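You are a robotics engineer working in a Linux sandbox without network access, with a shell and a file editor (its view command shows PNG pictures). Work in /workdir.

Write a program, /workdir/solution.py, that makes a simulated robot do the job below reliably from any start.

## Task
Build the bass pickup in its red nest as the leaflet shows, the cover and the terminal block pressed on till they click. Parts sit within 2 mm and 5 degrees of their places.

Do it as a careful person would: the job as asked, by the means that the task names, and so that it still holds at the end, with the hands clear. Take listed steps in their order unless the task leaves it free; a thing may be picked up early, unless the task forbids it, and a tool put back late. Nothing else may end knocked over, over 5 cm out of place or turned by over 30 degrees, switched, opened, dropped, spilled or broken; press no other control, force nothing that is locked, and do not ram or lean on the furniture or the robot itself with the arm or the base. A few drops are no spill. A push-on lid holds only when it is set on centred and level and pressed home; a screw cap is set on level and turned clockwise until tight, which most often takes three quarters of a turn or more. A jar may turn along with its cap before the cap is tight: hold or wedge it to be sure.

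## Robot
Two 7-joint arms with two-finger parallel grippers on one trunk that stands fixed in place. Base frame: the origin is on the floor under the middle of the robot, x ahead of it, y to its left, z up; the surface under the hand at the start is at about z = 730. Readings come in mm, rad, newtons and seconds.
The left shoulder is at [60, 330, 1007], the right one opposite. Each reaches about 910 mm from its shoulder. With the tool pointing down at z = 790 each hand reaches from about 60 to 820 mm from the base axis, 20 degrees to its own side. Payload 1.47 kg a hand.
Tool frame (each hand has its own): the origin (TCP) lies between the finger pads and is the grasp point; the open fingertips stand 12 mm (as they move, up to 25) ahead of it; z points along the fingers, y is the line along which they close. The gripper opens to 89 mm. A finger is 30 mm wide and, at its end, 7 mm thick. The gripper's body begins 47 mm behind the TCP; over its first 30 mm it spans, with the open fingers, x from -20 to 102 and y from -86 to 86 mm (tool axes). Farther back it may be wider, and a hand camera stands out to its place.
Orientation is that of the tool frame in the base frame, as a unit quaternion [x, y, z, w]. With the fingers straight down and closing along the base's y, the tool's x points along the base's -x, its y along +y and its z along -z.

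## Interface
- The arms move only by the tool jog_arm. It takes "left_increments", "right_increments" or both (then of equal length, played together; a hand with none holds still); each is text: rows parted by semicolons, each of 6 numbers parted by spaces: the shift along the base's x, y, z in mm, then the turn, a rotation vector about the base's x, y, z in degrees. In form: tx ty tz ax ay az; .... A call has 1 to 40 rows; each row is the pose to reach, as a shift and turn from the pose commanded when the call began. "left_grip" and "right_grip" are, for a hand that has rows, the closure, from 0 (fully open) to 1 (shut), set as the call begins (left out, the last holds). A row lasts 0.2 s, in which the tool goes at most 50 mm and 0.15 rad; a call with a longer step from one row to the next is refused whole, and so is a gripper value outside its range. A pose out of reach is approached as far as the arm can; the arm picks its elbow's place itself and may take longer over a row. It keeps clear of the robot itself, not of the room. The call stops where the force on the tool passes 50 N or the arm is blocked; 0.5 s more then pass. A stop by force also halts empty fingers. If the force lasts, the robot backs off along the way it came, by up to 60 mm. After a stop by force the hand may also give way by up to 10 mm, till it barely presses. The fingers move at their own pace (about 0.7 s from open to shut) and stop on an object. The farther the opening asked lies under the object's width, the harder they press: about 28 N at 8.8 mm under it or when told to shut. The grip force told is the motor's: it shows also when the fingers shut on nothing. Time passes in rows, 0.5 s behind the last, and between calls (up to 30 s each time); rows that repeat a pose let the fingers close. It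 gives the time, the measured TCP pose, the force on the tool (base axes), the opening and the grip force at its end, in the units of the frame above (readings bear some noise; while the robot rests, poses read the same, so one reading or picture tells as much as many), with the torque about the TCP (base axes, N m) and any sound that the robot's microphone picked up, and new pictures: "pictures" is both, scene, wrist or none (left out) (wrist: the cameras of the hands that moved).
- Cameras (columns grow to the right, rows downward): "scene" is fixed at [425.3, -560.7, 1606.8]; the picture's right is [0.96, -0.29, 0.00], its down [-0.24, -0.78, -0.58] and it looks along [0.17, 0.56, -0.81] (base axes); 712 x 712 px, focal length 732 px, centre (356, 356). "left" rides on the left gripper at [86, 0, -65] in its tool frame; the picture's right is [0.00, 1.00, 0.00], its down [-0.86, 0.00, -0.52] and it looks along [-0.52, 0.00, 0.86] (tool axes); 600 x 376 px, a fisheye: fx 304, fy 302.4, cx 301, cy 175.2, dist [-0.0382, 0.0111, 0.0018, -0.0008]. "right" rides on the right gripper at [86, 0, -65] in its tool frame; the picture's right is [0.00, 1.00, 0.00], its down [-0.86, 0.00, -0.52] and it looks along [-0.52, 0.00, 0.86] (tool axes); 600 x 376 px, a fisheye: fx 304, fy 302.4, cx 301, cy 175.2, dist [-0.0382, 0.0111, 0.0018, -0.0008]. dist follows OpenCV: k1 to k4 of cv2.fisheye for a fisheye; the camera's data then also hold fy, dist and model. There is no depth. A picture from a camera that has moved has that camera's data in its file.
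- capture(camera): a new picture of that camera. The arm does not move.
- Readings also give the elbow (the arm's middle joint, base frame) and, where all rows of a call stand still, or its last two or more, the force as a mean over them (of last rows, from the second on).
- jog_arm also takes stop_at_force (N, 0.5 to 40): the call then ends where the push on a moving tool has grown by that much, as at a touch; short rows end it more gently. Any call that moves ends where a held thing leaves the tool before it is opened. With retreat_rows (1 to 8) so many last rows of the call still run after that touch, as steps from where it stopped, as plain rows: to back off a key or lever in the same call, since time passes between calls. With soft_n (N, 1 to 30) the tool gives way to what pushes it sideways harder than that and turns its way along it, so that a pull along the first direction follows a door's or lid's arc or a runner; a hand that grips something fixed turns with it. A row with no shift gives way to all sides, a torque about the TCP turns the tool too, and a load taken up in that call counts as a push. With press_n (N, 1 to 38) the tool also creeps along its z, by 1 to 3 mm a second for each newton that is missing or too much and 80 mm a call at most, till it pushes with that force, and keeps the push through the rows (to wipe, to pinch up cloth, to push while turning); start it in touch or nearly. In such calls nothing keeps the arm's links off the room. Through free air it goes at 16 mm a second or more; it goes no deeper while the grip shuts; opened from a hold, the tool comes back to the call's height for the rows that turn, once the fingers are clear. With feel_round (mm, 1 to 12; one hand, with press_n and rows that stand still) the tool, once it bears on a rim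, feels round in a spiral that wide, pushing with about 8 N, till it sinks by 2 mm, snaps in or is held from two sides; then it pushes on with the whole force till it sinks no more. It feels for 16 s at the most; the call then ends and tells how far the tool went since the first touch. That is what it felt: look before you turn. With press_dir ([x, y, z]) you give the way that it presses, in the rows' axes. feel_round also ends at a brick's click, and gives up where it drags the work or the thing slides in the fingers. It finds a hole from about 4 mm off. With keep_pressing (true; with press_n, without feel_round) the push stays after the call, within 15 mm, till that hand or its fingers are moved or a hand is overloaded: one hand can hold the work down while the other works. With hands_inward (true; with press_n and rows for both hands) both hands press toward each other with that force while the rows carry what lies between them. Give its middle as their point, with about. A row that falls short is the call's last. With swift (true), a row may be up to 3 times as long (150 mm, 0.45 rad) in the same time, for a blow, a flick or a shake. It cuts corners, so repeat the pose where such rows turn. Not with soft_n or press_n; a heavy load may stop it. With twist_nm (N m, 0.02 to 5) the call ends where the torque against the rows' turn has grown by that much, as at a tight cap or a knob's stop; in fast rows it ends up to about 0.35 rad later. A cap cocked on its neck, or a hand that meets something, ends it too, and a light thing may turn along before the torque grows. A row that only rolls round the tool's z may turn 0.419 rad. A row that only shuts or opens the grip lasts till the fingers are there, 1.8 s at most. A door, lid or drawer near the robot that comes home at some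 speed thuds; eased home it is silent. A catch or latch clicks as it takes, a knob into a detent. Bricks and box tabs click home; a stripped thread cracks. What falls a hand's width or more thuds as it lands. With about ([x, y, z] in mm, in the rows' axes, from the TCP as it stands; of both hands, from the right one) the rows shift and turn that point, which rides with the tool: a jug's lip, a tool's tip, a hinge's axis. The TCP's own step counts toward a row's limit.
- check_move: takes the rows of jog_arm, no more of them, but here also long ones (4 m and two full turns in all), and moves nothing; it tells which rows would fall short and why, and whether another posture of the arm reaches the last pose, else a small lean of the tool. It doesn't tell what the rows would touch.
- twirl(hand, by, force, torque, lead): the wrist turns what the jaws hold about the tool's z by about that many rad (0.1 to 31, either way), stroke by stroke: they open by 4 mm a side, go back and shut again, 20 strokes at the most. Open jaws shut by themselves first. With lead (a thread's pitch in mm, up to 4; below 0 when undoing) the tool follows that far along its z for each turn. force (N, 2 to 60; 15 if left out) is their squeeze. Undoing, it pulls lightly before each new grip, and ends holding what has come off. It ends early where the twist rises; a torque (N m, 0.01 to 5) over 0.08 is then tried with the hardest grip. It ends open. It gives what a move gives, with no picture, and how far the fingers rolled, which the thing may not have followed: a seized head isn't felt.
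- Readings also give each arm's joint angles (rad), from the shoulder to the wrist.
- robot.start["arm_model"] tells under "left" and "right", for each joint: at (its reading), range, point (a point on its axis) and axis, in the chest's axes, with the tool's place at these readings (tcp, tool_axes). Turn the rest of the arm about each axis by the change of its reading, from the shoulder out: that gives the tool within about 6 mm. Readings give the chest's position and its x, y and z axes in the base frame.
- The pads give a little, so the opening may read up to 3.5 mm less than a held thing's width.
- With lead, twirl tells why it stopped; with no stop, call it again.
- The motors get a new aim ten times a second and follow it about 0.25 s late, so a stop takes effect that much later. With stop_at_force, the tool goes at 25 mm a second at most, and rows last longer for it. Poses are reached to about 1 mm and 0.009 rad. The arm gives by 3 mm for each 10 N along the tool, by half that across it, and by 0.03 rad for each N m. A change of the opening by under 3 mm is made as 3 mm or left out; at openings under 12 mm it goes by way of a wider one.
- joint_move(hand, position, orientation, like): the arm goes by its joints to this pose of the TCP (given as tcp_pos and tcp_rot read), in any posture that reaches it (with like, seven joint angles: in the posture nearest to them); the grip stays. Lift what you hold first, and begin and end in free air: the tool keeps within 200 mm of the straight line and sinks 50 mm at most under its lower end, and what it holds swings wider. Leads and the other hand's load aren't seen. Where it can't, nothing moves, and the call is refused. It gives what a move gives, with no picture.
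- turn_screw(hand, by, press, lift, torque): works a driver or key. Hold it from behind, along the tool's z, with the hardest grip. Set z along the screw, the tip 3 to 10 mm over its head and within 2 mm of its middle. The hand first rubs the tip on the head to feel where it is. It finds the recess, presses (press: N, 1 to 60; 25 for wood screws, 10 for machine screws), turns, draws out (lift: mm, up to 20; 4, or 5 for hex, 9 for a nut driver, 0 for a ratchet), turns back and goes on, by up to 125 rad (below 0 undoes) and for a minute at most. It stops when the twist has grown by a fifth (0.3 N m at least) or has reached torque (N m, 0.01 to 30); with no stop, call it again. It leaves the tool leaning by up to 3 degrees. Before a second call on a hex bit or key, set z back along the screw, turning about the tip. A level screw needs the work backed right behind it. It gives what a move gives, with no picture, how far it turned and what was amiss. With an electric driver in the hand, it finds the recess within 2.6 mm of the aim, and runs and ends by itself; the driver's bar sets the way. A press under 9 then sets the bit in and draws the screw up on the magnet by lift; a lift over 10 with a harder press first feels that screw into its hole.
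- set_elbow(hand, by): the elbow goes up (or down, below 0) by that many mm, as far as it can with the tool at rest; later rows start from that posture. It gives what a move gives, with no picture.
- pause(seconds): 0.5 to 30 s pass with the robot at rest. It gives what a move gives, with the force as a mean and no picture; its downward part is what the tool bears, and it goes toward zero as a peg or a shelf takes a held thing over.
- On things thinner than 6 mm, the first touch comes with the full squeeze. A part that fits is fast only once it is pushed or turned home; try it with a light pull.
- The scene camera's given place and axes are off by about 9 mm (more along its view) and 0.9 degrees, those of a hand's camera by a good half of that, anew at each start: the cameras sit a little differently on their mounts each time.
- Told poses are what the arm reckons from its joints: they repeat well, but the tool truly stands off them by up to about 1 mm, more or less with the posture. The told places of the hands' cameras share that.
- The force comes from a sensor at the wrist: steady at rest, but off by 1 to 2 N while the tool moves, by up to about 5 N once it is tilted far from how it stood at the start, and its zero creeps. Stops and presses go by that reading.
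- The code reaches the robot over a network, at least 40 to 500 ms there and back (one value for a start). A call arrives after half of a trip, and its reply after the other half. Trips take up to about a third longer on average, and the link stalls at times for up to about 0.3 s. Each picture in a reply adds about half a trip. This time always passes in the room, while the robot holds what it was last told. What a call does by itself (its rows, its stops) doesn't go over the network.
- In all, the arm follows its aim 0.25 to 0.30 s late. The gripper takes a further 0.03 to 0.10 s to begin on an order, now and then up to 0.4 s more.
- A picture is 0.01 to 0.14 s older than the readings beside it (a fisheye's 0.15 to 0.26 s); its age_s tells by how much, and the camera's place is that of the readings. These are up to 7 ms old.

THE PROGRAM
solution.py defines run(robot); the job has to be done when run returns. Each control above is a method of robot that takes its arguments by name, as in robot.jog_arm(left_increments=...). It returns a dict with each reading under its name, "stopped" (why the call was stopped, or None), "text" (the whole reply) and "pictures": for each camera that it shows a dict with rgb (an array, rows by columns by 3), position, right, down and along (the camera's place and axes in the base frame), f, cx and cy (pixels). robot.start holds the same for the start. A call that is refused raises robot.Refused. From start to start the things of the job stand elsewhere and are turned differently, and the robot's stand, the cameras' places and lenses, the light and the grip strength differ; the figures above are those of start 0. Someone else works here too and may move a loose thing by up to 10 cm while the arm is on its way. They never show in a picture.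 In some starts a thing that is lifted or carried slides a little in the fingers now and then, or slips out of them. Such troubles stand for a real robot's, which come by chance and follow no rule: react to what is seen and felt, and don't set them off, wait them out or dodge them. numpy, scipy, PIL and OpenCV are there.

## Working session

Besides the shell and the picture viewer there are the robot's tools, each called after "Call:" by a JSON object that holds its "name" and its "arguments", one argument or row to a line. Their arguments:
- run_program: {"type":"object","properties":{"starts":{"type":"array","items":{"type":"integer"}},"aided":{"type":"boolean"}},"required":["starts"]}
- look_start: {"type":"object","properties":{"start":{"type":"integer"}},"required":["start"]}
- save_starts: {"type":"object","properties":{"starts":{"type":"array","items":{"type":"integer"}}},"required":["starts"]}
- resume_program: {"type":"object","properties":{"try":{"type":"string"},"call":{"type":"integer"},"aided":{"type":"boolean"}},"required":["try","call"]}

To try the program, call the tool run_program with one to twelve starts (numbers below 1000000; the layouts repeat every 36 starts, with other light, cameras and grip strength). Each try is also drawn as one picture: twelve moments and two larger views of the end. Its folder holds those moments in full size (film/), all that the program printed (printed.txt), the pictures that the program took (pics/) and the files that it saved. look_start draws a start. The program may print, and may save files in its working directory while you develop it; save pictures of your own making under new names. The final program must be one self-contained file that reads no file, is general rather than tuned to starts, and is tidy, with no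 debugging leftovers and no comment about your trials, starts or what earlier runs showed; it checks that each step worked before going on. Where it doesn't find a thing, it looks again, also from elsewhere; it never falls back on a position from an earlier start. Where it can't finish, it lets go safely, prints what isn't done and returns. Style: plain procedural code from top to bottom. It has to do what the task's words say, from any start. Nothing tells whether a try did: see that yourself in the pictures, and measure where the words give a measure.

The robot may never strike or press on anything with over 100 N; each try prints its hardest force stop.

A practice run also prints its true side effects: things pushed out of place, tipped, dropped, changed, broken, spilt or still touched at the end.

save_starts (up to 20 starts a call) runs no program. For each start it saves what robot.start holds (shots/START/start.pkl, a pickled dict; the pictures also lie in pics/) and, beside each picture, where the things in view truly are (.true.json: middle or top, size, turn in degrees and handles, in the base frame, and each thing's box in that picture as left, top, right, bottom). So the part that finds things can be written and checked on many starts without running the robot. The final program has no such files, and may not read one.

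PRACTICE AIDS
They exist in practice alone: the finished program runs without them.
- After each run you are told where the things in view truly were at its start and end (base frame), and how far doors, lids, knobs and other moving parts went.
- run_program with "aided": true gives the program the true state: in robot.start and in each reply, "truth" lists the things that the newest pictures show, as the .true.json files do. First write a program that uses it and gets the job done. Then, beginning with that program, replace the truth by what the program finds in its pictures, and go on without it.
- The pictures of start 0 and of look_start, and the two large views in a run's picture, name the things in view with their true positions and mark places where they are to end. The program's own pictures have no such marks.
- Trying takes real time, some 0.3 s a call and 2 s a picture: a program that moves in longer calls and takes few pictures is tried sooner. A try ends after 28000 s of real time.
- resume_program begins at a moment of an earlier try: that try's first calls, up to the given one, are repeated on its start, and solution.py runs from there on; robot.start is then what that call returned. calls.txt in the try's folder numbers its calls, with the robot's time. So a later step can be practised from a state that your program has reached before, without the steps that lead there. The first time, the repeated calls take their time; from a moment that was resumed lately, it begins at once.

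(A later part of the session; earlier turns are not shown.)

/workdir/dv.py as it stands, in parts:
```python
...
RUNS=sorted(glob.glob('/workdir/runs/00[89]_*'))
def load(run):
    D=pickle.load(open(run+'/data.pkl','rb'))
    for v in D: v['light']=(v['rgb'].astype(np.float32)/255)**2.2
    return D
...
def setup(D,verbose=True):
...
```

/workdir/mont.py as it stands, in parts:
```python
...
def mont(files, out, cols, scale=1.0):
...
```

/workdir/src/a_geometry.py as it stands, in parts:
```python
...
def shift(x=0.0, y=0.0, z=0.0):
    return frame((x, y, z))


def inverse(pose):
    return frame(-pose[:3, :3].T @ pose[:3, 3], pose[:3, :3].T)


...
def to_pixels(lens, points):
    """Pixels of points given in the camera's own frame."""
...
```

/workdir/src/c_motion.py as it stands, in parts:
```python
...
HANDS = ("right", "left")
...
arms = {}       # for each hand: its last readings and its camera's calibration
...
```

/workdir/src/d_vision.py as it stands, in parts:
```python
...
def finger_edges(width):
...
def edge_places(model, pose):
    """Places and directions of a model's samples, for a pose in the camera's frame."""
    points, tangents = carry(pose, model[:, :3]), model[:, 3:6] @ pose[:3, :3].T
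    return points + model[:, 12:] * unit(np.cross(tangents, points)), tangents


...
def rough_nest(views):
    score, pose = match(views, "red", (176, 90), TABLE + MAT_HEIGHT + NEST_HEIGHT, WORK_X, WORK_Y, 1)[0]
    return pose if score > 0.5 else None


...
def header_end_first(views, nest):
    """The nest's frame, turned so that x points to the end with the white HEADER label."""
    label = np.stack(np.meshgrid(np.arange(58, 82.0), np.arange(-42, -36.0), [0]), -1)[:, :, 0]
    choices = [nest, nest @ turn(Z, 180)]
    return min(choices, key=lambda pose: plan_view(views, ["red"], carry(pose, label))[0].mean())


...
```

```bash
cd /workdir && cat src/d_vision.py
```

```text
# ---------------------------------------------------------------- colours

# log(red / green) and log(blue / green), counted from those of the mat
COLOURS = {"mat": (0, 0), "wood": (0.57, -0.33), "grey": (0.43, -0.01), "green": (-0.07, -0.35),
           "cream": (0.47, -0.17), "orange": (0.95, -0.52), "red": (1.38, -0.14)}
COLOUR_OF = {"nest": "red", "baseplate": "green", "spacer": "wood", "magnet": "grey", "cream": "cream",
             "black": "grey", "pole": "grey", "cover": "grey", "block": "orange"}


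def chroma(rgb):
    logs = np.log(cv2.GaussianBlur(rgb.astype(np.float32), (0, 0), 0.7) + 8)
    return logs[..., [0, 2]] - logs[..., 1:2]


def mat_tint(views):
    """The mat's colour as this camera sees it."""
    values = np.concatenate([chroma(view["rgb"])[::3, ::3].reshape(-1, 2) for view in views])
    tint = np.array([-0.42, 0.0])
    for radius in (0.25, 0.15, 0.1):
        tint = np.median(values[np.linalg.norm(values - tint, axis=1) < radius], 0)
    return tint


def colour_map(view, colour):
    """For each pixel, how surely it has that colour."""
    if "colours" not in view:
        values = chroma(view["rgb"]) - arms[view["hand"]]["tint"].astype(np.float32)
        misses = np.array([np.sum((values - np.float32(centre)) ** 2, -1) for centre in COLOURS.values()])
        weights = np.exp((misses.min(0) - misses) / (2 * 0.07 ** 2))
        view["colours"] = dict(zip(COLOURS, weights / weights.sum(0)))
    maps = view["colours"]
    return maps[colour] + 0.6 * maps["cream"] if colour == "wood" else maps[colour]


# ---------------------------------------------------------------- fitting edge models to pictures

def view_tool(view):
    return frame(arms[view["hand"]]["offset"]) @ view["told"]


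def camera(view):
    return view_tool(view) @ arms[view["hand"]]["mount"]


def finger_shadows(width, grow=1.5):
    """Boxes, in the tool's frame, for what of the gripper can hide a thing from its camera."""
    tip = fingertip(width)
    boxes = [box(0, 0, -90, -55, 60, 150)]
    for s in (1, -1):
        boxes += [box(0, s * (width / 2 + 3.8 + grow / 2), tip - 18, tip + grow, 30 + 2 * grow, 7.6 + 2 * grow),
                  box(0, s * (width / 2 + 6.3 + grow / 2), tip - 42, tip - 15, 30 + 2 * grow, 12.6 + 2 * grow),
                  box(0, s * (width / 2 + 16), tip - 90, tip - 38, 40, 46)]
    return boxes


def finger_edges(width):
    tip, half = fingertip(width), width / 2
    return np.vstack([piece for s in (1, -1) for piece in (
        edge((15, s * (half + 7.6), tip - 15), (15, s * (half + 7.6), tip - 4), X, X, 1),
        edge((13.5, s * (half + 2.5), tip), (13.5, s * (half + 5.2), tip), X, X, 0.4),
        edge((-10, s * half, tip - 1.8), (10, s * half, tip - 1.8), X, X, 1.5),
        edge((-14.75, s * half, tip - 20), (-14.75, s * half, tip - 6), X, X, 1.5))])


def edge_places(model, pose):
    """Places and directions of a model's samples, for a pose in the camera's frame."""
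    points, tangents = carry(pose, model[:, :3]), model[:, 3:6] @ pose[:3, :3].T
    return points + model[:, 12:] * unit(np.cross(tangents, points)), tangents


def in_picture(view, points):
    pixels = to_pixels(view, points)
    height, width = view["rgb"].shape[:2]
    return ((pixels > 4) & (pixels < (width - 5, height - 5))).all(-1) & (unit(points)[..., 2] > 0.53)


def visible_edges(view, model, pose, boxes, outline=False):
    """The samples that show in a view; with outline, only those on the thing's silhouette."""
    points, _ = edge_places(model, pose)
    facing = np.sum(model[:, 6:12].reshape(-1, 2, 3) @ pose[:3, :3].T * -unit(points)[:, None], -1)
    shown = (facing.max(1) > 0.05) & in_picture(view, points) & ~hidden(np.zeros(3), points, boxes)
    return model[shown & (facing.min(1) < 0.1)] if outline else model[shown]


def edge_normals(view, model, pose):
    """The samples' pixels, and the unit normals of their edges there, pointing out of the thing."""
    points, tangents = edge_places(model, pose)
    pixels = to_pixels(view, points)
    along = unit(to_pixels(view, points + 0.1 * tangents) - pixels)
    normals = np.stack([-along[:, 1], along[:, 0]], 1)
    outward = (model[:, 6:9] + model[:, 9:12]) @ pose[:3, :3].T + points - carry(pose, model[:, :3])
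    signs = np.sum((to_pixels(view, points + 0.1 * outward) - pixels) * normals, 1)
    return pixels, np.where(signs[:, None] < 0, -normals, normals)


def seek_edges(view, model, pose, reach, colour):
    """Where the picture's edge lies nearest to each sample: pixels, normals and weights.

    With a colour, the edge sought is where that colour ends."""
    pixels, normals = edge_normals(view, model, pose)
    steps = np.arange(-reach - 2.5, reach + 2.51, 0.5)
    sideways = np.arange(-1.5, 1.6)[:, None] * (normals[:, None, ::-1] * (1, -1))
    grid = (pixels[:, None] + steps[:, None] * normals[:, None])[:, :, None] + sideways[:, None]
    profile = sample(view["light"] if colour is None else colour_map(view, colour), grid).mean(2)
    slope = 2 * ndimage.gaussian_filter1d(profile, 1.3, axis=1, order=1, mode="nearest")
    if colour is None:
        slope = np.linalg.norm(slope, axis=2)
        strength = 116 * slope / (profile.mean(2) + 0.004) ** 0.55
    else:
        slope = np.maximum(-slope, 0)
        strength = 70 * slope
    peaks = (slope >= np.roll(slope, -1, 1)) & (slope > np.roll(slope, 1, 1)) & (np.abs(steps) <= reach + 0.25)
    merit = np.where(peaks, strength / (strength + 10) * np.exp(-(steps / reach) ** 2), 0)
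    rows, best = np.arange(len(model)), np.clip(merit.argmax(1), 1, len(steps) - 2)
    before, at, after = (slope[rows, best + k] for k in (-1, 0, 1))
    found = steps[best] + 0.5 * np.clip(0.5 * (before - after) / (before - 2 * at + after - 1e-12), -0.5, 0.5)
    power = np.where(merit.max(1) > 0, strength[rows, best] ** 2, 0)
    return pixels + found[:, None] * normals, normals, power / (power + 36)


def solve(scene, spread, reaches, colour=None, start=None):
    """The numbers that lay a scene's models on their pictures' edges, and the share of edges met.

    scene(numbers) lists (view, model, pose, hiding boxes), the last two in the camera's frame.
    Each number is expected within its spread of zero."""
    spread = np.asarray(spread, float)
    numbers, free = np.zeros(len(spread)) if start is None else start.copy(), np.flatnonzero(spread)
    for reach in reaches:
        items = scene(numbers)
        models = [visible_edges(view, model, pose, boxes, colour is not None) for view, model, pose, boxes in items]
        if sum(map(len, models)) < 8:
            return numbers, 0.0
        found = [seek_edges(item[0], model, item[2], reach, colour) for item, model in zip(items, models)]
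        targets, normals, weights = (np.concatenate(parts) for parts in zip(*found))
        trials = [numbers] + [numbers + 1e-3 * np.eye(len(spread))[k] for k in free]
        pixels = np.array([np.concatenate([to_pixels(item[0], edge_places(model, item[2])[0])
                                           for item, model in zip(scene(trial), models)]) for trial in trials])
        misses = np.sum((pixels - targets) * normals, -1)
        slopes, step = (misses[1:] - misses[0]).T / 1e-3, np.zeros(len(free))
        for k in range(8):
            trust = weights / (1 + ((misses[0] + slopes @ step) / max(0.3, 0.6 * reach / (1 + k))) ** 2)
            step = -np.linalg.solve(slopes.T @ (slopes * trust[:, None]) + np.diag(spread[free] ** -2.0),
                                    slopes.T @ (trust * misses[0]) + numbers[free] / spread[free] ** 2)
        numbers[free] += step
    return numbers, float(np.mean(weights * np.exp(-((misses[0] + slopes @ step) / 0.8) ** 2)))


def fit(view, model, pose, spread, reaches=(3, 2, 1.5), colour=None, hiders=(), start=None):
    """A model's pose, refined on one picture within the spread (mm, degrees, own axes), and the share of edges met."""
    back = inverse(camera(view))
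    boxes = moved(back @ view_tool(view), finger_shadows(view["width"])) + moved(back, hiders)
    if start is not None:
        step = inverse(pose) @ start
        start = np.r_[step[:3, 3], turn_between(frame(), step)]
    numbers, share = solve(lambda six: [(view, model, back @ pose @ nudge(six), boxes)], spread, reaches, colour, start)
    return pose @ nudge(numbers), share


# ---------------------------------------------------------------- searching the bench by colour

def level_grid(x_range, y_range, level, step):
    xs, ys = np.meshgrid(np.arange(*x_range, step), np.arange(*y_range, step), indexing="ij")
    return np.stack([xs, ys, np.full(xs.shape, level)], -1).astype(float)


def clear_of_fingers(view):
    """For each pixel, whether it shows the room."""
    if "clear" not in view:
        height, width = view["rgb"].shape[:2]
        clear = np.zeros((height, width), np.uint8)
        cv2.circle(clear, (int(view["cx"]), int(view["cy"])), int(view["fx"]), 1, -1)
        corners = np.stack(np.meshgrid(*[np.linspace(-1, 1, 3)] * 3), -1).reshape(-1, 3)
        for centre, half in moved(inverse(arms[view["hand"]]["mount"]), finger_shadows(view["width"], 2.5)):
            pixels = to_pixels(view, carry(centre, corners * half))
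            cv2.fillConvexPoly(clear, cv2.convexHull(pixels.astype(np.int32)), 0)
        view["clear"] = clear.astype(np.float32)
    return view["clear"]


def plan_view(views, colours, grid):
    """The share of those colours at each point of a grid, over all views, and how well each point is seen."""
    total, seen = np.zeros(grid.shape[:2], np.float32), np.zeros(grid.shape[:2], np.float32)
    for view in views:
        points = carry(inverse(camera(view)), grid).astype(np.float32)
        pixels = to_pixels(view, points)
        height, width = view["rgb"].shape[:2]
        weight = sample(clear_of_fingers(view), pixels) * ((pixels > 1) & (pixels < (width - 2, height - 2))).all(-1)
        ranges = np.sum(points ** 2, -1)
        weight = weight * (300 * (camera(view)[2, 3] - grid[0, 0, 2]) / ranges) ** 2
        total += weight * sample(sum(colour_map(view, colour) for colour in colours), pixels)
        seen += weight
    return total / (seen + 1e-3), seen


def stencils(length, width, yaw, step, round_):
    """Averaging kernels for the inside of a footprint, and for the bands beside it and beyond its ends."""
    radius = int((np.hypot(length, width) / 2 + 12) / step)
    xs, ys = np.mgrid[-radius:radius + 1, -radius:radius + 1] * step
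    along, across = np.abs(carry(turn(Z, -yaw), np.stack([xs, ys, 0 * xs], -1))[..., :2]).transpose(2, 0, 1)
    if round_:
        along = across = np.hypot(xs, ys)
    gap = 2.0 + 0.06 * width
    beyond, beside = along - length / 2, across - width / 2
    masks = [(beyond <= -1) & (beside <= -1),
             (beside > gap) & (beside <= gap + 4) & (round_ | (beyond < 0)),
             (beyond > gap) & (beyond <= gap + 4) & (round_ | (beside < 0))]
    return [(mask / mask.sum()).astype(np.float32) for mask in masks]


def match(views, colour, footprint, level, x_range, y_range, count, allowed=None):
    """The best places for a footprint of that colour: a list of (score, frame at that level)."""
    length, width = footprint
    step = 2.0 if width > 20 else 1.0
    grid = level_grid(x_range, y_range, level, step)
    share, _ = plan_view(views, [colour], grid)
    yaws = [0] if length == width else np.arange(0, 180, 7.5 if length > 3 * width else 15)
    scores = []
    for yaw in yaws:
        inside, sides, ends = stencils(length, width, yaw, step, length == width)
        scores.append(cv2.filter2D(share, -1, inside - 0.7 * sides - 0.6 * ends, borderType=cv2.BORDER_CONSTANT))
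    best = np.max(scores, 0)
    if allowed:
        best[~allowed(grid)] = -1
    found = []
    for _ in range(count):
        i, j = np.unravel_index(best.argmax(), best.shape)
        pose = frame(grid[i, j]) @ turn(Z, yaws[np.argmax([score[i, j] for score in scores])])
        found.append((float(best[i, j]), pose))
        local = np.abs(carry(inverse(pose), grid))
        best[(local[..., 0] < 0.5 * length + 4) & (local[..., 1] < 0.5 * width + 4)] = -1
    return found


# ---------------------------------------------------------------- the cameras, the nest and its surroundings

WORK_X, WORK_Y, TABLE = (340, 1020), (-620, 600), 730.0


def rough_nest(views):
    score, pose = match(views, "red", (176, 90), TABLE + MAT_HEIGHT + NEST_HEIGHT, WORK_X, WORK_Y, 1)[0]
    return pose if score > 0.5 else None


def calibrate(hand, views, nest):
    """Fit a camera's mount to its views of the nest and of its own fingers. Returns the nest and the share met."""
    def scene(numbers, fingers=False):
        back = inverse(MOUNT @ nudge(numbers[:6]))
        pose = nest @ nudge(np.r_[numbers[6:9], 0, 0, numbers[9]])
        items = [(view, EDGES["nest"] if fine else body, back @ inverse(view["told"]) @ pose,
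                  moved(back, finger_shadows(view["width"], 4))) for view in views]
        return items + [(view, finger_edges(view["width"]), back, []) for view in views if fingers]

    body = np.vstack([rim(-2, 0, 0, 176, 90, 6, step=4), rim(-2, 0, -NEST_HEIGHT, 176, 90, 6, face=-Z, step=4)])
    spread, fine = [3, 3, 3, 0.5, 0.5, 0.5, 9, 9, 3, 4], False
    numbers, _ = solve(scene, spread, (16, 12, 8, 5), "red")
    fine = True
    numbers, _ = solve(scene, spread, (5, 4, 3), start=numbers)
    numbers, share = solve(lambda trial: scene(trial, True), spread, (4, 3, 2, 1.5), start=numbers)
    arms[hand]["mount"] = MOUNT @ nudge(numbers[:6])
    for view in views:
        view.pop("clear", None)
    return nest @ nudge(np.r_[numbers[6:9], 0, 0, numbers[9]]), share


def header_end_first(views, nest):
    """The nest's frame, turned so that x points to the end with the white HEADER label."""
    label = np.stack(np.meshgrid(np.arange(58, 82.0), np.arange(-42, -36.0), [0]), -1)[:, :, 0]
    choices = [nest, nest @ turn(Z, 180)]
    return min(choices, key=lambda pose: plan_view(views, ["red"], carry(pose, label))[0].mean())


def rectangle_box(points, low, high, grow):
    (x, y), (length, width), yaw = cv2.minAreaRect(points[:, :2].astype(np.float32))
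    return shift(x, y, (low + high) / 2) @ turn(Z, yaw), np.array([length + grow, width + grow, high - low]) / 2


def largest_patch(mask):
    _, labels, stats, _ = cv2.connectedComponentsWithStats(mask.astype(np.uint8))
    return labels == 1 + stats[1:, cv2.CC_STAT_AREA].argmax() if len(stats) > 1 else mask


def map_bench(views):
    """Find the mat and the leaflet that stands on it."""
    level = bench["nest"][2, 3] - NEST_HEIGHT
    grid = level_grid(WORK_X, WORK_Y, level, 2.0)
    share, seen = plan_view(views, ["mat"], grid)
    mat = rectangle_box(grid[largest_patch(ndimage.binary_opening(share > 0.5, iterations=2))], level - MAT_HEIGHT, level, 4)
    bench["floors"] = [box(650, 0, level - 200, level - MAT_HEIGHT, 1400, 2400), mat]
    bench["fixtures"] = []
    behind = (share < 0.5) & (seen > 0.02) & (grid[..., 0] > bench["nest"][0, 3] + 70) & on_mat(grid)
    sheet = grid[largest_patch(cv2.morphologyEx(behind.astype(np.uint8), cv2.MORPH_OPEN, np.ones((45, 45))) > 0)]
    if len(sheet):
        foot = sheet[sheet[:, 0] < sheet[:, 0].min() + 25]
        middle, half = (foot[:, 1].max() + foot[:, 1].min()) / 2, np.ptp(foot[:, 1]) / 2
        bench["leaflet"] = (shift(sheet[:, 0].min() - 2, middle, level) @ turn(Y, 30) @ shift(60, 0, 170),
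                            np.array([60, half + 4, 170]))
        bench["fixtures"].append(bench["leaflet"])


def on_mat(points):
    centre, half = bench["floors"][1]
    return (np.abs(carry(inverse(centre), points))[..., :2] < half[:2]).all(-1)


def floor_under(point):
    centre, half = bench["floors"][int(on_mat(point))]
    return centre[2, 3] + half[2]
```

```bash
cd /workdir && cat lib.py dev_world.py dv.py t3.py ex.py tr.py t_plan.py
```

```text
import glob as _g
for _f in sorted(_g.glob('/workdir/src/*.py')): exec(compile(open(_f).read(),_f,'exec'))
exec(open('/workdir/dev_world.py').read())
np.set_printoptions(precision=2,suppress=True,linewidth=200)
# development helper: fill the world model from the truth list
def world_from_truth(T):
    mag=[t for t in T if t['name']=='bar magnet'][0]['centre']
    n=np.array([mag[0]+25.5,mag[1]-191.3,761.7])
    bench['nest']=shift(*n)@turn(Z,-90)
    bench['floors']=[box(650,0,600,729.7,1200,2000),box(n[0]+130,n[1],729.7,739.7,600,800)]
    bench['fixtures']=[box(n[0]-15,n[1]-238,740,748,24,154),box(n[0]+40,n[1]-238,740,748,24,154),
        box(n[0]-110,n[1]+170,740,748,44,10),box(n[0]-110,n[1]+240,740,748,44,10),
        (shift(n[0]+160,n[1],740)@turn(Y,30)@shift(50,0,150),np.array([50,210,150.]))]
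    loose.clear(); fitted.clear()
    for t in T:
        k=truth_kind(t)
        if k: loose.setdefault(k,[]).append(truth_pose(t))
def truth_kind(t):
    for w,k in (('baseplate','baseplate'),('magnet','magnet'),('spacer','spacer'),('black','black'),('cream','cream'),('pole','pole'),('cover','cover'),('block','block')):
        if w in t['name']: return k
def truth_pose(t):
    k=truth_kind(t); c=np.array(t['centre'],float); yaw=t['yaw']
    if k=='baseplate': return shift(c[0],c[1],max(c[2]-7.5,742.2))@turn(Z,yaw)
    if k=='pole' and t['tilt']>45: return shift(c[0],c[1],734.2)@turn(Y,90)
    if k=='block':
        r=t['tilt']; return shift(c[0],c[1],t['foot_top_z'][0]-.3+(6 if r==90 else 7.5))@turn(Z,yaw+180)@turn(Y,r)
    if t['tilt']>1: return shift(c[0],c[1],max(c[2],739.7+SIZE[k][2]/2))@turn(Z,yaw)
    return shift(c[0],c[1],t['foot_top_z'][0]-.3+SIZE[k][2]/2)@turn(Z,yaw)
exec(open('/workdir/lib.py').read())
import pickle,glob,time
from mont import mont
RUNS=sorted(glob.glob('/workdir/runs/00[89]_*'))
def load(run):
    D=pickle.load(open(run+'/data.pkl','rb'))
    for v in D: v['light']=(v['rgb'].astype(np.float32)/255)**2.2
    return D
def crop(v,point,mm,size=200,gam=0.8,cam=None):
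    C=v['told']@MOUNT if cam is None else cam; p=carry(inverse(C),point); uv=to_pixels(v,p); s=size/(2*mm*304/np.linalg.norm(p))
    M=np.array([[-1/s,0,uv[0]+size/2/s],[0,-1/s,uv[1]+size/2/s]])
    im=cv2.warpAffine(v['rgb'],M,(size,size),flags=cv2.INTER_CUBIC|cv2.WARP_INVERSE_MAP)
    return ((im/255)**gam*255).astype(np.uint8)[...,::-1].copy()
def setup(D,verbose=True):
    for h in HANDS: arms[h]={'biases':[],'offset':np.zeros(3),'mount':MOUNT,'tint':mat_tint([v for v in D if v['hand']==h and v['tag']=='survey'])}
    N={}; S={}
    for h in HANDS:
        V=[v for v in D if v['hand']==h and v['tag'] in('survey','nest')]
        n=rough_nest([v for v in V if v['tag']=='survey'])
        n=header_end_first([v for v in V if v['tag']=='nest'],n)@shift(2)
        N[h],S[h]=calibrate(h,V,n)
    bench.clear(); loose.clear(); fitted.clear()
    bench['nest']=N['right'].copy(); bench['nest'][:3,3]=(N['right'][:3,3]+N['left'][:3,3])/2
    for h in HANDS: arms[h]['offset']=bench['nest'][:3,3]-N[h][:3,3]
    V=[v for v in D if v['tag'] in('survey','nest')]
    map_bench(V)
    if verbose:
        m=lambda h:np.r_[(inverse(MOUNT)@arms[h]['mount'])[:3,3],turn_between(frame(),inverse(MOUNT)@arms[h]['mount'])]
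        print('nest',bench['nest'][:3,3],'%.2f %.2f'%(heading(N['right'][:3,0]),heading(N['left'][:3,0])),'off',arms['left']['offset'],'share %.2f %.2f'%(S['right'],S['left']),m('right'),m('left'))
    return V
def drawfit(view,model,pose,size=300,hiders=(),pad=10,gam=0.7):
    back=inverse(camera(view)); P=back@pose
    m=visible_edges(view,model,P,moved(back@view_tool(view),finger_shadows(view['width']))+moved(back,hiders))
    if not len(m): return np.zeros((size,size,3),np.uint8)
    uv=to_pixels(view,edge_places(m,P)[0]); lo=uv.min(0)-pad; hi=uv.max(0)+pad; sc=size/(hi-lo).max()
    M=np.array([[-1/sc,0,hi[0]],[0,-1/sc,hi[1]]])
    im=cv2.warpAffine(view['rgb'],M,tuple(((hi-lo)*sc).astype(int)),flags=cv2.INTER_CUBIC|cv2.WARP_INVERSE_MAP)
    im=((im/255)**gam*255).astype(np.uint8)[...,::-1].copy()
    for q in (hi-uv)*sc: cv2.circle(im,(int(q[0]*8),int(q[1]*8)),6,(0,255,255),-1,cv2.LINE_AA,3)
    return im
exec(open('dv.py').read())
for run in RUNS:
    D=load(run); t0=time.process_time(); print(run[-12:],end=' ')
    V=setup(D); m,h=bench['floors'][1]; h2=np.abs(m[:3,:3])@h; L=bench['leaflet']
    print('    mat',m[:2,3]-h2[:2]-bench['nest'][:2,3],m[:2,3]+h2[:2]-bench['nest'][:2,3],'%.1f'%heading(m[:3,0]),'leaflet',(L[0]@shift(-60,0,-170))[:2,3]-bench['nest'][:2,3],L[1][1],'%.1fs'%(time.process_time()-t0))
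import pickle
def run(robot):
    D=[]
    get_ready(robot)
    def keep(r,tag):
        v=dict(r['view']); v.pop('light'); v['tag']=tag; v['truth']=r.get('truth'); v['time']=r['time_s']; v['stopped']=r['stopped']
        v['q']=r[v['hand']+'_joint angles']; v['elbow']=r[v['hand']+'_elbow']; D.append(v)
        if r['stopped'] or 'out of reach' in r['text']: print(tag,r['stopped'],[k+str(r[k]) for k in r if 'reach' in k])
        e=arms[v['hand']]['wrist']-wrist_angle(v['hand'],tool(v['hand']))
        if abs(e)>15: print(tag,'wrist error',e,arms[v['hand']]['wrist'])
    TT={}
    def add(r):
        for t in r['truth']:
            key=t['name'] if t['name'] not in('pole piece','maple spacer') else (t['name'],tuple(t['centre']))
            TT[key]=t
    add(robot.start)
    for hand,ys in (('left',(270,130,-10)),('right',(-290,-140,10))):
        for y in ys:
            r=travel(hand,survey_pose(hand,y),look=True); keep(r,'survey'); add(r)
        world_from_truth(list(TT.values()))
        for yaw in (160*SIDE[hand],0):
            h,p=viewpoint([hand],bench['nest'][:3,3],200,yaw)
            r=travel(hand,p,look=True); keep(r,'nest'); add(r)
    world_from_truth(list(TT.values()))
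    used={}
    for name in SEATS:
        k=kind_of(name); i=used.get(k,0); used[k]=i+1
        if i>=len(loose.get(k,[])): print('missing',name); continue
        pose=loose[k][i]
        if k=='pole' and i>3 and not roll_of(pose) and pose[2,3]>745: continue
        fitted['baseplate']=SEATS['baseplate']
        m=plan(name,pose)
        fitted.clear()
        if m and -0.13<m['take'][2,0]<0.5: h,p=m['hand'],raised(m['take'],LOOK_HEIGHT)
        else: h,p=viewpoint(HANDS,pose[:3,3],165)
        if h is None: print('no view',name); continue
        r=travel(h,p,opening=89,look=True); keep(r,k); D[-1]['guess']=pose
        if k=='block':
            for a in (0,180):
                h,p=viewpoint(HANDS,pose[:3,3],140,heading(pose[:3,1])-90+a)
                if h: r=travel(h,p,opening=89,look=True); keep(r,'block2'); D[-1]['guess']=pose
    print(r['time_s'])
    pickle.dump(D,open('data.pkl','wb'))
import json,glob,pickle
def truth(s):
    T={}
    for c in ('scene','left','right'):
        for t in json.load(open(f'/workdir/shots/{s}/pics/000_{c}.true.json'))['things']:
            k=(t['name'],tuple(t['centre']))
            T[k]=t
    return list(T.values())
exec(open('lib.py').read())
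from tr import truth
import sys,time
for s in map(int,sys.argv[1:]):
    world_from_truth(truth(s)); session.clear(); out=[]; t0=time.process_time()
    for name in SEATS:
        k=kind_of(name); line=name[:3]
        pose=loose[k][0]
        for it in range(5):
            m=plan(name,pose)
            if not m: line+=' FAIL'; loose[k].pop(0); fitted[name]=SEATS[name]; break
            session['hand']=m['hand']
            line+=' %s%d/%d(%.0f,d%.0f)'%(m['hand'][0].upper(),lean(-m['take'][:3,2])*np.sign(m['take'][2,0]),lean(-(m['goal']@m['grasp'])[:3,2]),m['cost'],m['drop'])
            if m.get('seat'): loose[k].pop(0); fitted[name]=SEATS[name]; break
            pose=m['goal']; r=roll_of(pose); pose=shift(*pose[:2,3],739.7+half_height(k,turn(Y,r)))@turn(Z,heading(pose[:3,1])-90)@turn(Y,r); loose[k][0]=pose
        out.append(line)
    print(s,bench['nest'][:2,3],'%.0fs'%(time.process_time()-t0),' | '.join(out))
```

```bash
cd /workdir && cat t4.py vd.py mont.py; ls runs; ls runs/009_start39; nproc; free -g
```

```text
exec(open('dv.py').read())
D=load(RUNS[0])
for h in HANDS: arms[h]={'biases':[],'offset':np.zeros(3),'mount':MOUNT,'tint':mat_tint([v for v in D if v['hand']==h and v['tag']=='survey'])}; print(arms[h]['tint'])
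V=[v for v in D if v['tag']=='survey']
for h in HANDS: print(match([v for v in V if v['hand']==h],'red',(176,90),762,WORK_X,WORK_Y,1))
pal=np.array([(120,110,0),(60,160,220),(200,200,200),(0,200,0),(190,255,255),(0,110,255),(0,0,220)])
ims=[]
for v in D[:9]:
    colour_map(v,'mat'); M=np.stack(list(v['colours'].values()),-1)@pal; M=M*(0.4+0.6*clear_of_fingers(v))[...,None]; ims.append(M.astype(np.uint8)[::-1,::-1])
mont(ims,'v/a.png',3,0.8)
import pickle,sys,cv2
from mont import mont
D=pickle.load(open(sys.argv[1]+'/data.pkl','rb'))
idx=eval(sys.argv[2]); ims=[]
for i in idx:
    im=D[i]['rgb'][::-1,::-1,::-1].copy(); cv2.putText(im,'%d %s %s'%(i,D[i]['tag'],D[i]['hand']),(60,30),0,0.7,(0,255,255),2); ims.append(im)
mont(ims,'v/a.png',3)
print([(i,d['tag']) for i,d in enumerate(D)])
import sys, cv2, numpy as np
def mont(files, out, cols, scale=1.0):
    ims=[cv2.imread(f) if isinstance(f,str) else f for f in files]
    ims=[cv2.resize(i,None,fx=scale,fy=scale,interpolation=cv2.INTER_AREA if scale<1 else cv2.INTER_CUBIC) for i in ims]
    h=max(i.shape[0] for i in ims); w=max(i.shape[1] for i in ims)
    rows=(len(ims)+cols-1)//cols
    M=np.zeros((rows*h,cols*w,3),np.uint8)
    for k,i in enumerate(ims):
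        if i.ndim==2: i=cv2.cvtColor(i,cv2.COLOR_GRAY2BGR)
        M[k//cols*h:k//cols*h+i.shape[0],k%cols*w:k%cols*w+i.shape[1]]=i
    cv2.imwrite(out,M)
if __name__=='__main__':
    mont(sys.argv[4:],sys.argv[1],int(sys.argv[2]),float(sys.argv[3]))
002_start1
004_start9
005_start10
006_start10
006_start46
007_start10
007_start46
007_start82
008_start17
008_start2
009_start104
009_start107
009_start39
009_start43
009_start47
009_start49
009_start57
009_start65
009_start70
009_start80
009_start87
009_start98
calls.txt
data.pkl
film
film.png
pics
printed.txt
solution.py
2
               total        used        free      shared  buff/cache   available
Mem:               3           0           3           0           0           3
Swap:              0           0           0
```

View /workdir/start0/pics/000_scene.png

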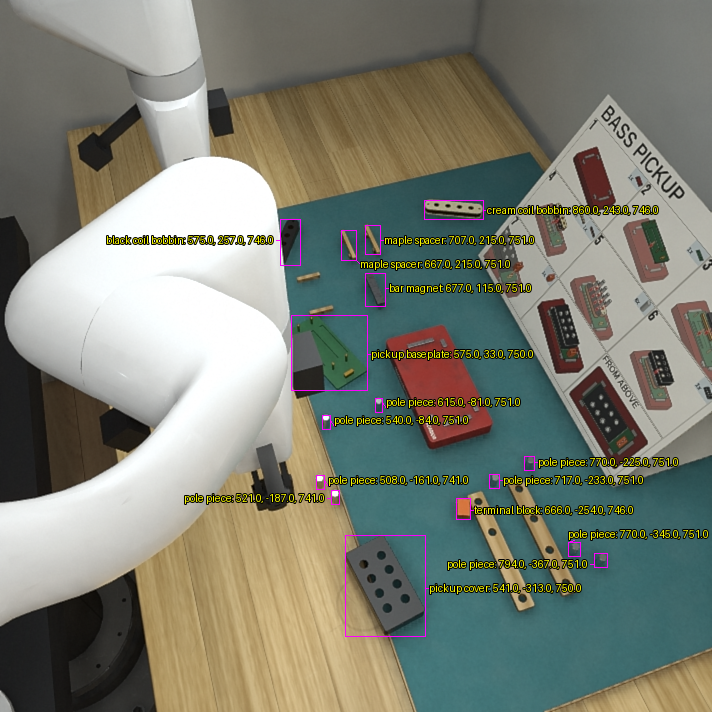

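```bash
cd /workdir && python3 - <<'E'
s=open('dv.py').read()
s=s.replace("""    N={}; S={}
    for h in HANDS:""","""    N={}; S={}
    n0=rough_nest([v for v in D if v['tag']=='survey'])
    for h in HANDS:""").replace("""        n=rough_nest([v for v in V if v['tag']=='survey'])
        n=header_end_first([v for v in V if v['tag']=='nest'],n)@shift(2)""","""        n=header_end_first([v for v in V if v['tag']=='nest'],n0)@shift(2)""")
open('dv.py','w').write(s)
E
python3 t3.py
```

```text
/008_start17 nest [702.78  74.14 762.72] -89.84 90.24 off [ 0.86 -1.68 -1.09] share 0.59 0.50 [-1.63  1.62 -0.4  -0.71 -0.28  0.04] [ 4.93  6.49 11.76  0.07 -0.22 -0.72]
    mat [-174.78 -416.14] [317.22 421.86] 0.0 leaflet [159.22   1.86] 214.0 0.9s
s/008_start2 nest [652.42  23.47 759.7 ] -89.70 -89.87 off [-0.94  0.71  0.37] share 0.72 0.70 [  0.85  -1.72 -10.37  -0.17   0.47   0.08] [-0.7   2.31 -2.85 -0.48  0.28 -0.23]
    mat [-176.42 -415.47] [349.58 422.53] 90.0 leaflet [155.58   4.53] 216.0 0.9s
009_start104 nest [653.2   74.47 760.11] -90.20 -89.86 off [0.6  0.37 0.61] share 0.75 0.71 [ 5.56  1.76 -5.72 -0.64  0.53  0.3 ] [-2.14 -2.36 -5.4   0.37 -0.15  0.17]
    mat [-173.2  -418.47] [350.8  423.53] 0.0 leaflet [156.8   -0.47] 220.0 0.9s
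009_start107 nest [ 652.47 -126.42  763.68] -90.06 -90.46 off [ 0.94 -0.12 -2.77] share 0.67 0.60 [ 0.89  0.68 10.28 -0.52 -0.15  0.06] [-1.48  2.08  3.87  0.15  0.01  0.52]
    mat [-172.47 -415.58] [353.53 422.42] 90.0 leaflet [157.53   4.42] 220.0 0.8s
/009_start39 nest [652.35 -26.53 759.92] -90.09 -89.90 off [0.28 0.35 0.43] share 0.66 0.69 [-0.45 -1.11  0.83  0.39  0.45  0.26] [-2.9   1.44 -8.24 -0.1   0.09  0.42]
    mat [-178.35 -415.47] [349.65 420.53] 90.0 leaflet [157.65   4.53] 216.0 0.9s
/009_start43 nest [653.63  76.03 756.26] 90.16 -89.69 off [ 0.94  2.31 -3.24] share 0.51 0.67 [ 4.68 -3.49 -3.18  0.82  0.72 -0.56] [ 1.18 -1.37  1.69 -0.12  0.1   0.03]
    mat [-175.63 -416.03] [354.37 419.97] 90.0 leaflet [156.37   2.97] 217.0 0.9s
/009_start47 nest [652.3  -26.43 760.49] -90.14 -89.92 off [ 0.05  0.13 -0.32] share 0.68 0.62 [-1.7  -0.82  5.25 -0.33  0.14  0.41] [-3.04 -1.44  2.1  -0.7  -0.65 -0.24]
    mat [-174.3  -417.57] [351.7  422.43] 0.0 leaflet [157.7    5.43] 217.0 0.8s
/009_start49 nest [ 703.27 -126.25  759.78] -90.12 -89.86 off [-0.03 -0.67  0.93] share 0.67 0.72 [ 0.21 -1.68 -3.04 -0.46  0.05  0.05] [-5.41 -0.65 -3.13 -0.05 -0.54  0.03]
    mat [-173.27 -415.75] [316.73 420.25] 90.0 leaflet [156.73   3.25] 219.0 0.9s
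/009_start57 nest [652.22 -26.86 759.85] -90.05 -89.85 off [0.45 0.32 0.41] share 0.71 0.67 [ -6.02  -2.12 -10.89  -0.33   0.61   0.5 ] [-2.99 -0.66 -5.03 -0.19 -0.11 -0.21]
    mat [-174.22 -417.14] [347.78 420.86] 0.0 leaflet [155.78   3.86] 217.0 0.8s
/009_start65 nest [652.48 -26.49 759.86] -90.01 -90.02 off [1.43 0.3  0.57] share 0.68 0.69 [ 0.62  0.03  2.23  0.13  0.62 -0.2 ] [ 0.35 -1.73 -4.73 -0.5   0.01 -0.08]
    mat [-174.48 -417.51] [351.52 418.49] 0.0 leaflet [155.52   4.49] 216.0 0.9s
/009_start70 nest [702.87  23.25 759.76] -89.89 -89.88 off [-0.73  0.07  0.29] share 0.73 0.70 [-3.08  4.37 -1.83  0.16  0.63 -0.09] [-0.66  3.   -3.87 -0.48  0.26 -0.26]
    mat [-174.87 -415.25] [317.13 420.75] 90.0 leaflet [157.13   1.75] 215.0 0.8s
/009_start80 nest [652.62  73.58 761.11] -90.06 -89.85 off [0.51 0.17 2.99] share 0.63 0.71 [1.26 5.83 4.68 0.28 0.41 0.02] [-3.4   3.48 -4.09  0.12  0.22 -0.6 ]
    mat [-175.89 -419.61] [352.12 423.2 ] 0.2 leaflet [157.38   2.42] 216.0 0.8s
/009_start87 nest [702.78  74.21 760.45] -90.00 -89.78 off [0.31 1.28 1.16] share 0.75 0.70 [-0.01  4.99  2.63 -0.17 -0.15 -0.38] [-2.08 -0.05  1.47 -0.38 -0.2   0.1 ]
    mat [-174.78 -416.21] [317.22 421.79] 0.0 leaflet [157.22   1.79] 218.0 0.9s
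/009_start98 nest [702.4   72.74 761.31] -89.85 -89.85 off [0.73 0.25 2.37] share 0.63 0.70 [ 3.3   2.04  7.4   0.08 -0.16 -0.43] [-2.24  3.77 -7.25 -0.04  0.58  0.42]
    mat [-174.4  -416.74] [317.6  419.26] 90.0 leaflet [155.6    1.26] 216.0 0.9s
```

```bash
cd /workdir && python3 vd.py runs/009_start43 "range(12)"
```

```text
[(0, 'survey'), (1, 'survey'), (2, 'survey'), (3, 'nest'), (4, 'nest'), (5, 'survey'), (6, 'survey'), (7, 'survey'), (8, 'nest'), (9, 'nest'), (10, 'baseplate'), (11, 'spacer'), (12, 'spacer'), (13, 'magnet'), (14, 'cream'), (15, 'black'), (16, 'pole'), (17, 'pole'), (18, 'pole'), (19, 'pole'), (20, 'pole'), (21, 'cover'), (22, 'block'), (23, 'block2'), (24, 'block2')]
```

```bash
cd /workdir && cat > t5.py <<'E'
exec(open('dv.py').read())
import sys
ims=[]
for s in sys.argv[1:]:
    D=load([r for r in RUNS if r.endswith('start'+s)][0]); V=setup(D)
    for h in HANDS:
        v=[v for v in V if v['hand']==h and v['tag']=='nest'][0]
        fe=finger_edges(v['width'])
        back=inverse(arms[h]['mount'])
        for sgn in (1,-1):
            m=fe[fe[:,1]*sgn>0]
            uv=to_pixels(v,edge_places(m,back)[0]); lo=uv.min(0)-15; hi=uv.max(0)+15; sc=300/(hi-lo).max()
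            M=np.array([[-1/sc,0,hi[0]],[0,-1/sc,hi[1]]])
            im=cv2.warpAffine(v['rgb'],M,tuple(((hi-lo)*sc).astype(int)),flags=cv2.INTER_CUBIC|cv2.WARP_INVERSE_MAP)
            im=((im/255)**0.6*255).astype(np.uint8)[...,::-1].copy()
            for q in (hi-uv)*sc: cv2.circle(im,(int(q[0]*8),int(q[1]*8)),6,(0,255,255),-1,cv2.LINE_AA,3)
            ims.append(im)
mont(ims,'v/a.png',4)
E
python3 t5.py 43 2 107
```

```text
nest [653.63  76.03 756.26] 90.16 -89.69 off [ 0.94  2.31 -3.24] share 0.51 0.67 [ 4.68 -3.49 -3.18  0.82  0.72 -0.56] [ 1.18 -1.37  1.69 -0.12  0.1   0.03]
nest [652.42  23.47 759.7 ] -89.70 -89.87 off [-0.94  0.71  0.37] share 0.72 0.70 [  0.85  -1.72 -10.37  -0.17   0.47   0.08] [-0.7   2.31 -2.85 -0.48  0.28 -0.23]
nest [ 652.47 -126.42  763.68] -90.06 -90.46 off [ 0.94 -0.12 -2.77] share 0.67 0.60 [ 0.89  0.68 10.28 -0.52 -0.15  0.06] [-1.48  2.08  3.87  0.15  0.01  0.52]
```

View /workdir/v/a.png

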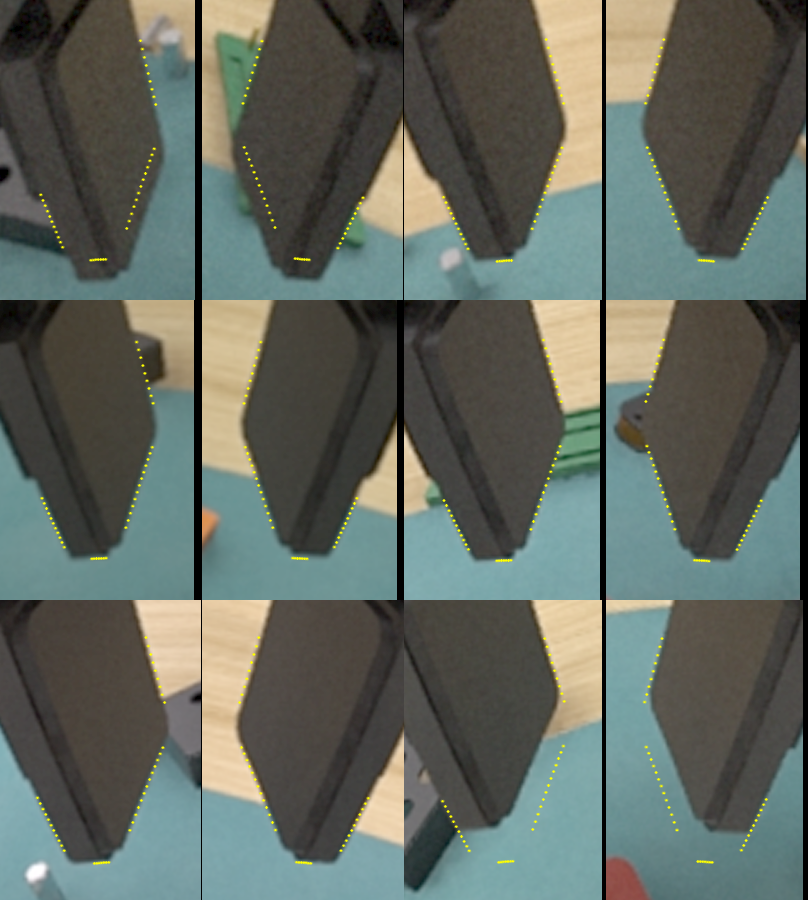

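```bash
cd /workdir && for r in runs/00[2-7]*; do echo == $r; ls $r | tr '\n' ' '; head -c 1500 $r/printed.txt; done 2>/dev/null | head -150
```

```text
== runs/002_start1
pics == runs/004_start9
calls.txt film film.png log.pkl pics printed.txt solution.py /workdir/runs/004_start9 ['.link', 'solution.py', 'printed.txt', 'pics'] True
[804.8071758   60.         913.67566184] [749.5, -22.2, 932.1]
[ 879.8071758    60.         1043.67566184] [749.4, -22.4, 931.8]
[804.8071758  -75.         913.67566184] [804.9, -75.0, 913.6]
[ 879.8071758   -75.         1043.67566184] [814.9, -75.1, 933.2]
[ 804.8071758  -210.          913.67566184] [804.7, -210.9, 912.4]
[ 879.8071758  -210.         1043.67566184] [854.6, -211.7, 1003.1]
time_s: 15.2
left_tcp_pos: [399.7, 399.7, 1049.6]
left_tcp_rot: [0.0, 1.0, 0.0, 0.0]
left_force: [0.1, 0.0, 0.1]
left_torque: [0.01, 0.02, 0.0]
left_width: 88.8
left_gripper_force: 0.1
left_joint angles: [0.562, -0.565, -0.588, 2.224, -0.305, 1.414, -3.042]
left_elbow: [-25.9, 418.9, 1278.0]
right_tcp_pos: [854.6, -211.7, 1003.1]
right_tcp_rot: [0.001, 0.97, 0.001, 0.244]
right_force: [-0.1, -0.2, -0.5]
right_torque: [0.03, -0.05, 0.02]
right_width: 88.8
right_gripper_force: 0.1
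right_joint angles: [3.056, -1.297, -1.504, 0.476, -1.691, 1.391, -2.74]
right_elbow: [345.1, -301.9, 1090.0]
right hand out of reach, approached as far as the arm can: row 3 (row 3: joint 1 at its end (1 is at the shoulder); short by 11.0 mm and 0.0 rad)
right joints allow a turn about the tool's z of: [5.76, -0.349]
chest position: [-0.1, -0.1, 1007.0]
chest axes: [[1.0, 0.0, 0.0], [0.0, 1.0, 0.0], [0.0, 0.0, 1.0]]
dict_keys(['stopped', 'text', 'taken', 'truth', 'pictures'])
taken
left hand would fall short: row 3, 4, 5, 6 (row 3: the ar== runs/005_start10
calls.txt film film.png log.pkl pics printed.txt solution.py jm [520.1, -250.2, 950.2] [-0.986, 1.492, 2.018, 1.96, -1.314, 1.948, -2.105] [260.0, -546.1, 1052.1] [] 7.3
time_s: 7.3
left_tcp_pos: [400.2, 398.7, 1050.4]
left_tcp_rot: [0.0, 1.0, 0.0, 0.0]
left_force: [-0.4, -0.1, -0.1]
left_torque: [0.02, -0.06, 0.01]
left_width: 89.0
left_gripper_force: 0.0
left_joint angles: [0.524, -0.552, -0.559, 2.222, -0.286, 1.407, -3.06]
left_elbow: [-26.0, 411.9, 1280.0]
right_tcp_pos: [520.1, -250.2, 950.2]
right_tcp_rot: [-0.002, 1.0, 0.001, -0.001]
right_force: [0.0, 0.1, -0.1]
right_torque: [-0.01, 0.01, 0.0]
right_width: 89.0
right_gripper_force: 0.1
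right_joint angles: [-0.986, 1.492, 2.018, 1.96, -1.314, 1.948, -2.105]
right_elbow: [260.0, -546.1, 1052.1]
chest position: [0.1, 0.2, 1006.9]
chest axes: [[1.0, -0.0001, 0.0], [0.0001, 1.0, 0.0], [0.0, 0.0, 1.0]]
nest [602.1, -24.8, 915.2] [-0.253, 1.391, 1.778, 1.323, -1.447, 1.817, -2.035] [350.0, -352.1, 1070.2] [] 9.7
nest [642.4, -25.4, 847.2] [-0.194, 1.478, 1.691, 1.194, -1.529, 1.716, -2.129] [356.0, -335.0, 1041.0] [] 11.5
nest [658.4, -24.4, 853.9] [0.23, 1.426, 1.641, 0.408, -1.457, 1.883, -2.471] [330.0, -213.1, 1053.0] ['right hand out of reach, approached as far as the arm can: row 3 (row 3: the arm is stretched; short by 12.0 mm and 0.14 rad)'] 13.1
nest [641.2, -33.9, 855.5] [-0.216, 1.478, 1.719, 1.211, -1.532, 1.742, -2.918] [354.9, -342.1, 1041.9] [] 15.7
nest [643.0, -36.0, 855.4] [-0.218, 1.473, 1.71, 1.208, -1.524, 1.737, -3.06] [355.2, -341.9, 1042.9] ['right hand out o== runs/006_start10
calls.txt film film.png pics printed.txt solution.py 8.1
stopped stopped in row 10 (right hand): the force on the tool changed by as much as was asked; the commanded pose now lies on the row's line, as far along as the tool got
0 sharp corner height 0.10000000000002274 [0.2, 0.1, 0.4] 13.4 14.6
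stopped stopped in row 10 (right hand): the force on the tool changed by as much as was asked; the commanded pose now lies on the row's line, as far along as the tool got
15 sharp corner height 0.17297608360661343 [0.3, 0.2, 0.3] 13.4 21.2
stopped stopped in row 10 (right hand): the force on the tool changed by as much as was asked; the commanded pose now lies on the row's line, as far along as the tool got
30 sharp corner height 0.26276236501053063 [0.3, 0.3, 0.5] 13.4 27.7
stopped stopped in row 3 (right hand): the force on the tool changed by as much as was asked; the commanded pose now lies on the row's line, as far along as the tool got
45 sharp corner height 12.445018074419409 [0.1, 0.6, 2.4] 13.4 32.9
stopped stopped in row 2 (right hand): the force on the tool passed its limit at 56 N (the readings are from after the stop); the commanded pose is now the measured one
Traceback (most recent call last):
  File "solution.py", line 50, in run
    r=go(h,p+[0,0,-5],R,step=0.5,stop_at_force=1.5)
  File "solution.py", line 2== runs/006_start46
calls.txt film film.png pics printed.txt solution.py 7.7
stopped stopped in row 15 (right hand): the force on the tool changed by as much as was asked; the commanded pose now lies on the row's line, as far along as the tool got
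0 sharp corner height -1.8999999999999773 [-0.1, 0.0, 0.5] 13.7 14.7
stopped stopped in row 15 (right hand): the force on the tool changed by as much as was asked; the commanded pose now lies on the row's line, as far along as the tool got
15 sharp corner height -1.7270239163933638 [0.0, -0.3, 0.4] 13.7 22.7
stopped stopped in row 16 (right hand): the force on the tool changed by as much as was asked; the commanded pose now lies on the row's line, as far along as the tool got
30 sharp corner height -1.7372376349894694 [0.0, -1.0, 0.7] 13.7 30.9
stopped stopped in row 4 (right hand): the force on the tool changed by as much as was asked; the commanded pose now lies on the row's line, as far along as the tool got
45 sharp corner height 11.445018074419409 [0.0, -1.1, 3.7] 13.7 35.3
stopped stopped in row 2 (right hand): the force on the tool passed its limit at 53 N (the readings are from after the stop); the commanded pose is now the measured one
Traceback (most recent call last):
  File "solution.py", line 50, in run
    r=go(h,p+[0,0,-5],R,step=0.5,stop_at_force=1.5)
  File "solution.py", li== runs/007_start10
calls.txt film film.png log.pkl pics printed.txt solution.py 19:03:53
stopped stopped in row 11 (right hand): the force on the tool changed by as much as was asked; the commanded pose now lies on the row's line, as far along as the tool got
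0 sharp corner height 0.1999999999999318 [-0.1, 0.1, 0.3] [0.0, 0.01, 0.0] [-0.646, 1.499, 1.531, 2.295, -1.541, 1.489, 0.073] [325.0, -464.0, 1026.2]
stopped stopped in row 11 (right hand): the force on the tool changed by as much as was asked; the commanded pose now lies on the row's line, as far along as the tool got
45 sharp corner height 0.14501807441945402 [1.3, 0.2, 0.1] [0.01, 0.14, 0.12] [-1.276, 1.7, 1.176, 2.552, -1.703, 0.714, -0.386] [190.1, -592.1, 949.1]
stopped stopped in row 10 (right hand): the force on the tool changed by as much as was asked; the commanded pose now lies on the row's line, as far along as the tool got
60 sharp corner height 0.15961894323356773 [1.4, -0.1, 0.2] [0.07, 0.11, 0.15] [-1.367, 1.726, 0.986, 2.543, -1.522, 0.436, -0.728] [161.0, -600.1, 933.0]
stopped stopped in row 9 (right hand): the arm was blocked (forearm on something outside); the commanded pose is now the measured one
70 sharp corner height 9.119905090737007 [1.7, -0.1, -0.4] [0.09, 0.11, 0.22] [-1.435, 1.789, 0.908, 2.548, -1.262, 0.36, -1.086] [139.2, -601.1, 912.0]
[499.6, 140.2, 1029.6] [0.0, 0.867, -0.499, -0.005]
stopped stopped in row 12 (right hand): the force on the tool changed by as much as was asked; the commanded pose now lies on the row's line, as far along as the tool got
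top 747.95== runs/007_start46
calls.txt film film.png log.pkl pics printed.txt solution.py 19:03:54
stopped stopped in row 13 (right hand): the force on the tool changed by as much as was asked; the commanded pose now lies on the row's line, as far along as the tool got
0 sharp corner height -0.6000000000000227 [-0.2, 0.0, 0.3] [-0.01, -0.01, 0.0] [-0.644, 1.487, 1.525, 2.297, -1.543, 1.478, 0.075] [325.1, -463.0, 1029.0]
stopped stopped in row 10 (right hand): the force on the tool changed by as much as was asked; the commanded pose now lies on the row's line, as far along as the tool got
45 sharp corner height -0.05498192558059145 [-1.1, -0.4, 0.3] [0.09, -0.1, -0.08] [-1.276, 1.698, 1.176, 2.55, -1.695, 0.714, -0.384] [190.0, -591.9, 950.0]
stopped stopped in row 9 (right hand): the force on the tool changed by as much as was asked; the commanded pose now lies on the row's line, as far along as the tool got
60 sharp corner height 0.059618943233544996 [-1.6, -0.9, 0.1] [0.11, -0.08, -0.16] [-1.368, 1.73, 0.986, 2.541, -1.524, 0.44, -0.731] [160.0, -599.9, 932.1]
stopped stopped in row 10 (right hand): the arm was blocked (forearm on something outside); the commanded pose is now the measured one
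70 sharp corner height 8.21990509073703 [-1.4, -1.5, -0.5] [0.16, -0.02, -0.15] [-1.438, 1.792, 0.911, 2.545, -1.257, 0.367, -1.089] [138.2, -601.1, 911.0]
[500.0, 139.6, 1030.4] [0.0, 0.867, -0.499, -0.002]
stopped stopped in row 16 (right hand): the force on the tool changed by as much as was asked; the commanded pose now lies on the row's line, as far along as the tool == runs/007_start82
calls.txt film film.png log.pkl pics printed.txt solution.py 19:03:53
stopped stopped in row 12 (right hand): the force on the tool changed by as much as was asked; the commanded pose now lies on the row's line, as far along as the tool got
0 sharp corner height 0.0 [0.0, 0.1, 0.1] [0.0, 0.02, 0.0] [-0.639, 1.494, 1.531, 2.293, -1.543, 1.491, 0.08] [326.0, -462.1, 1027.0]
stopped stopped in row 10 (right hand): the force on the tool changed by as much as was asked; the commanded pose now lies on the row's line, as far along as the tool got
45 sharp corner height -0.05498192558059145 [0.3, -0.1, 0.7] [0.02, 0.05, 0.03] [-1.278, 1.7, 1.175, 2.55, -1.695, 0.71, -0.394] [190.1, -592.1, 949.0]
stopped stopped in row 9 (right hand): the force on the tool changed by as much as was asked; the commanded pose now lies on the row's line, as far along as the tool got
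60 sharp corner height 0.15961894323356773 [0.0, -0.3, 0.5] [-0.01, 0.02, -0.02] [-1.367, 1.73, 0.99, 2.541, -1.513, 0.443, -0.735] [161.0, -599.9, 932.1]
stopped stopped in row 10 (right hand): the arm was blocked (forearm on something outside); the commanded pose is now the measured one
70 sharp corner height 8.519905090737097 [0.4, -0.4, 0.0] [0.03, 0.04, 0.02] [-1.433, 1.787, 0.909, 2.546, -1.262, 0.358, -1.082] [139.1, -600.8, 913.0]
[500.3, 140.4, 1030.5] [0.002, 0.866, -0.501, 0.001]
stopped stopped in row 13 (right hand): the force on the tool changed by as much as was asked; the commanded pose now lies on the row's line, as far along as the tool got
top 747.6568475604103
dept
```

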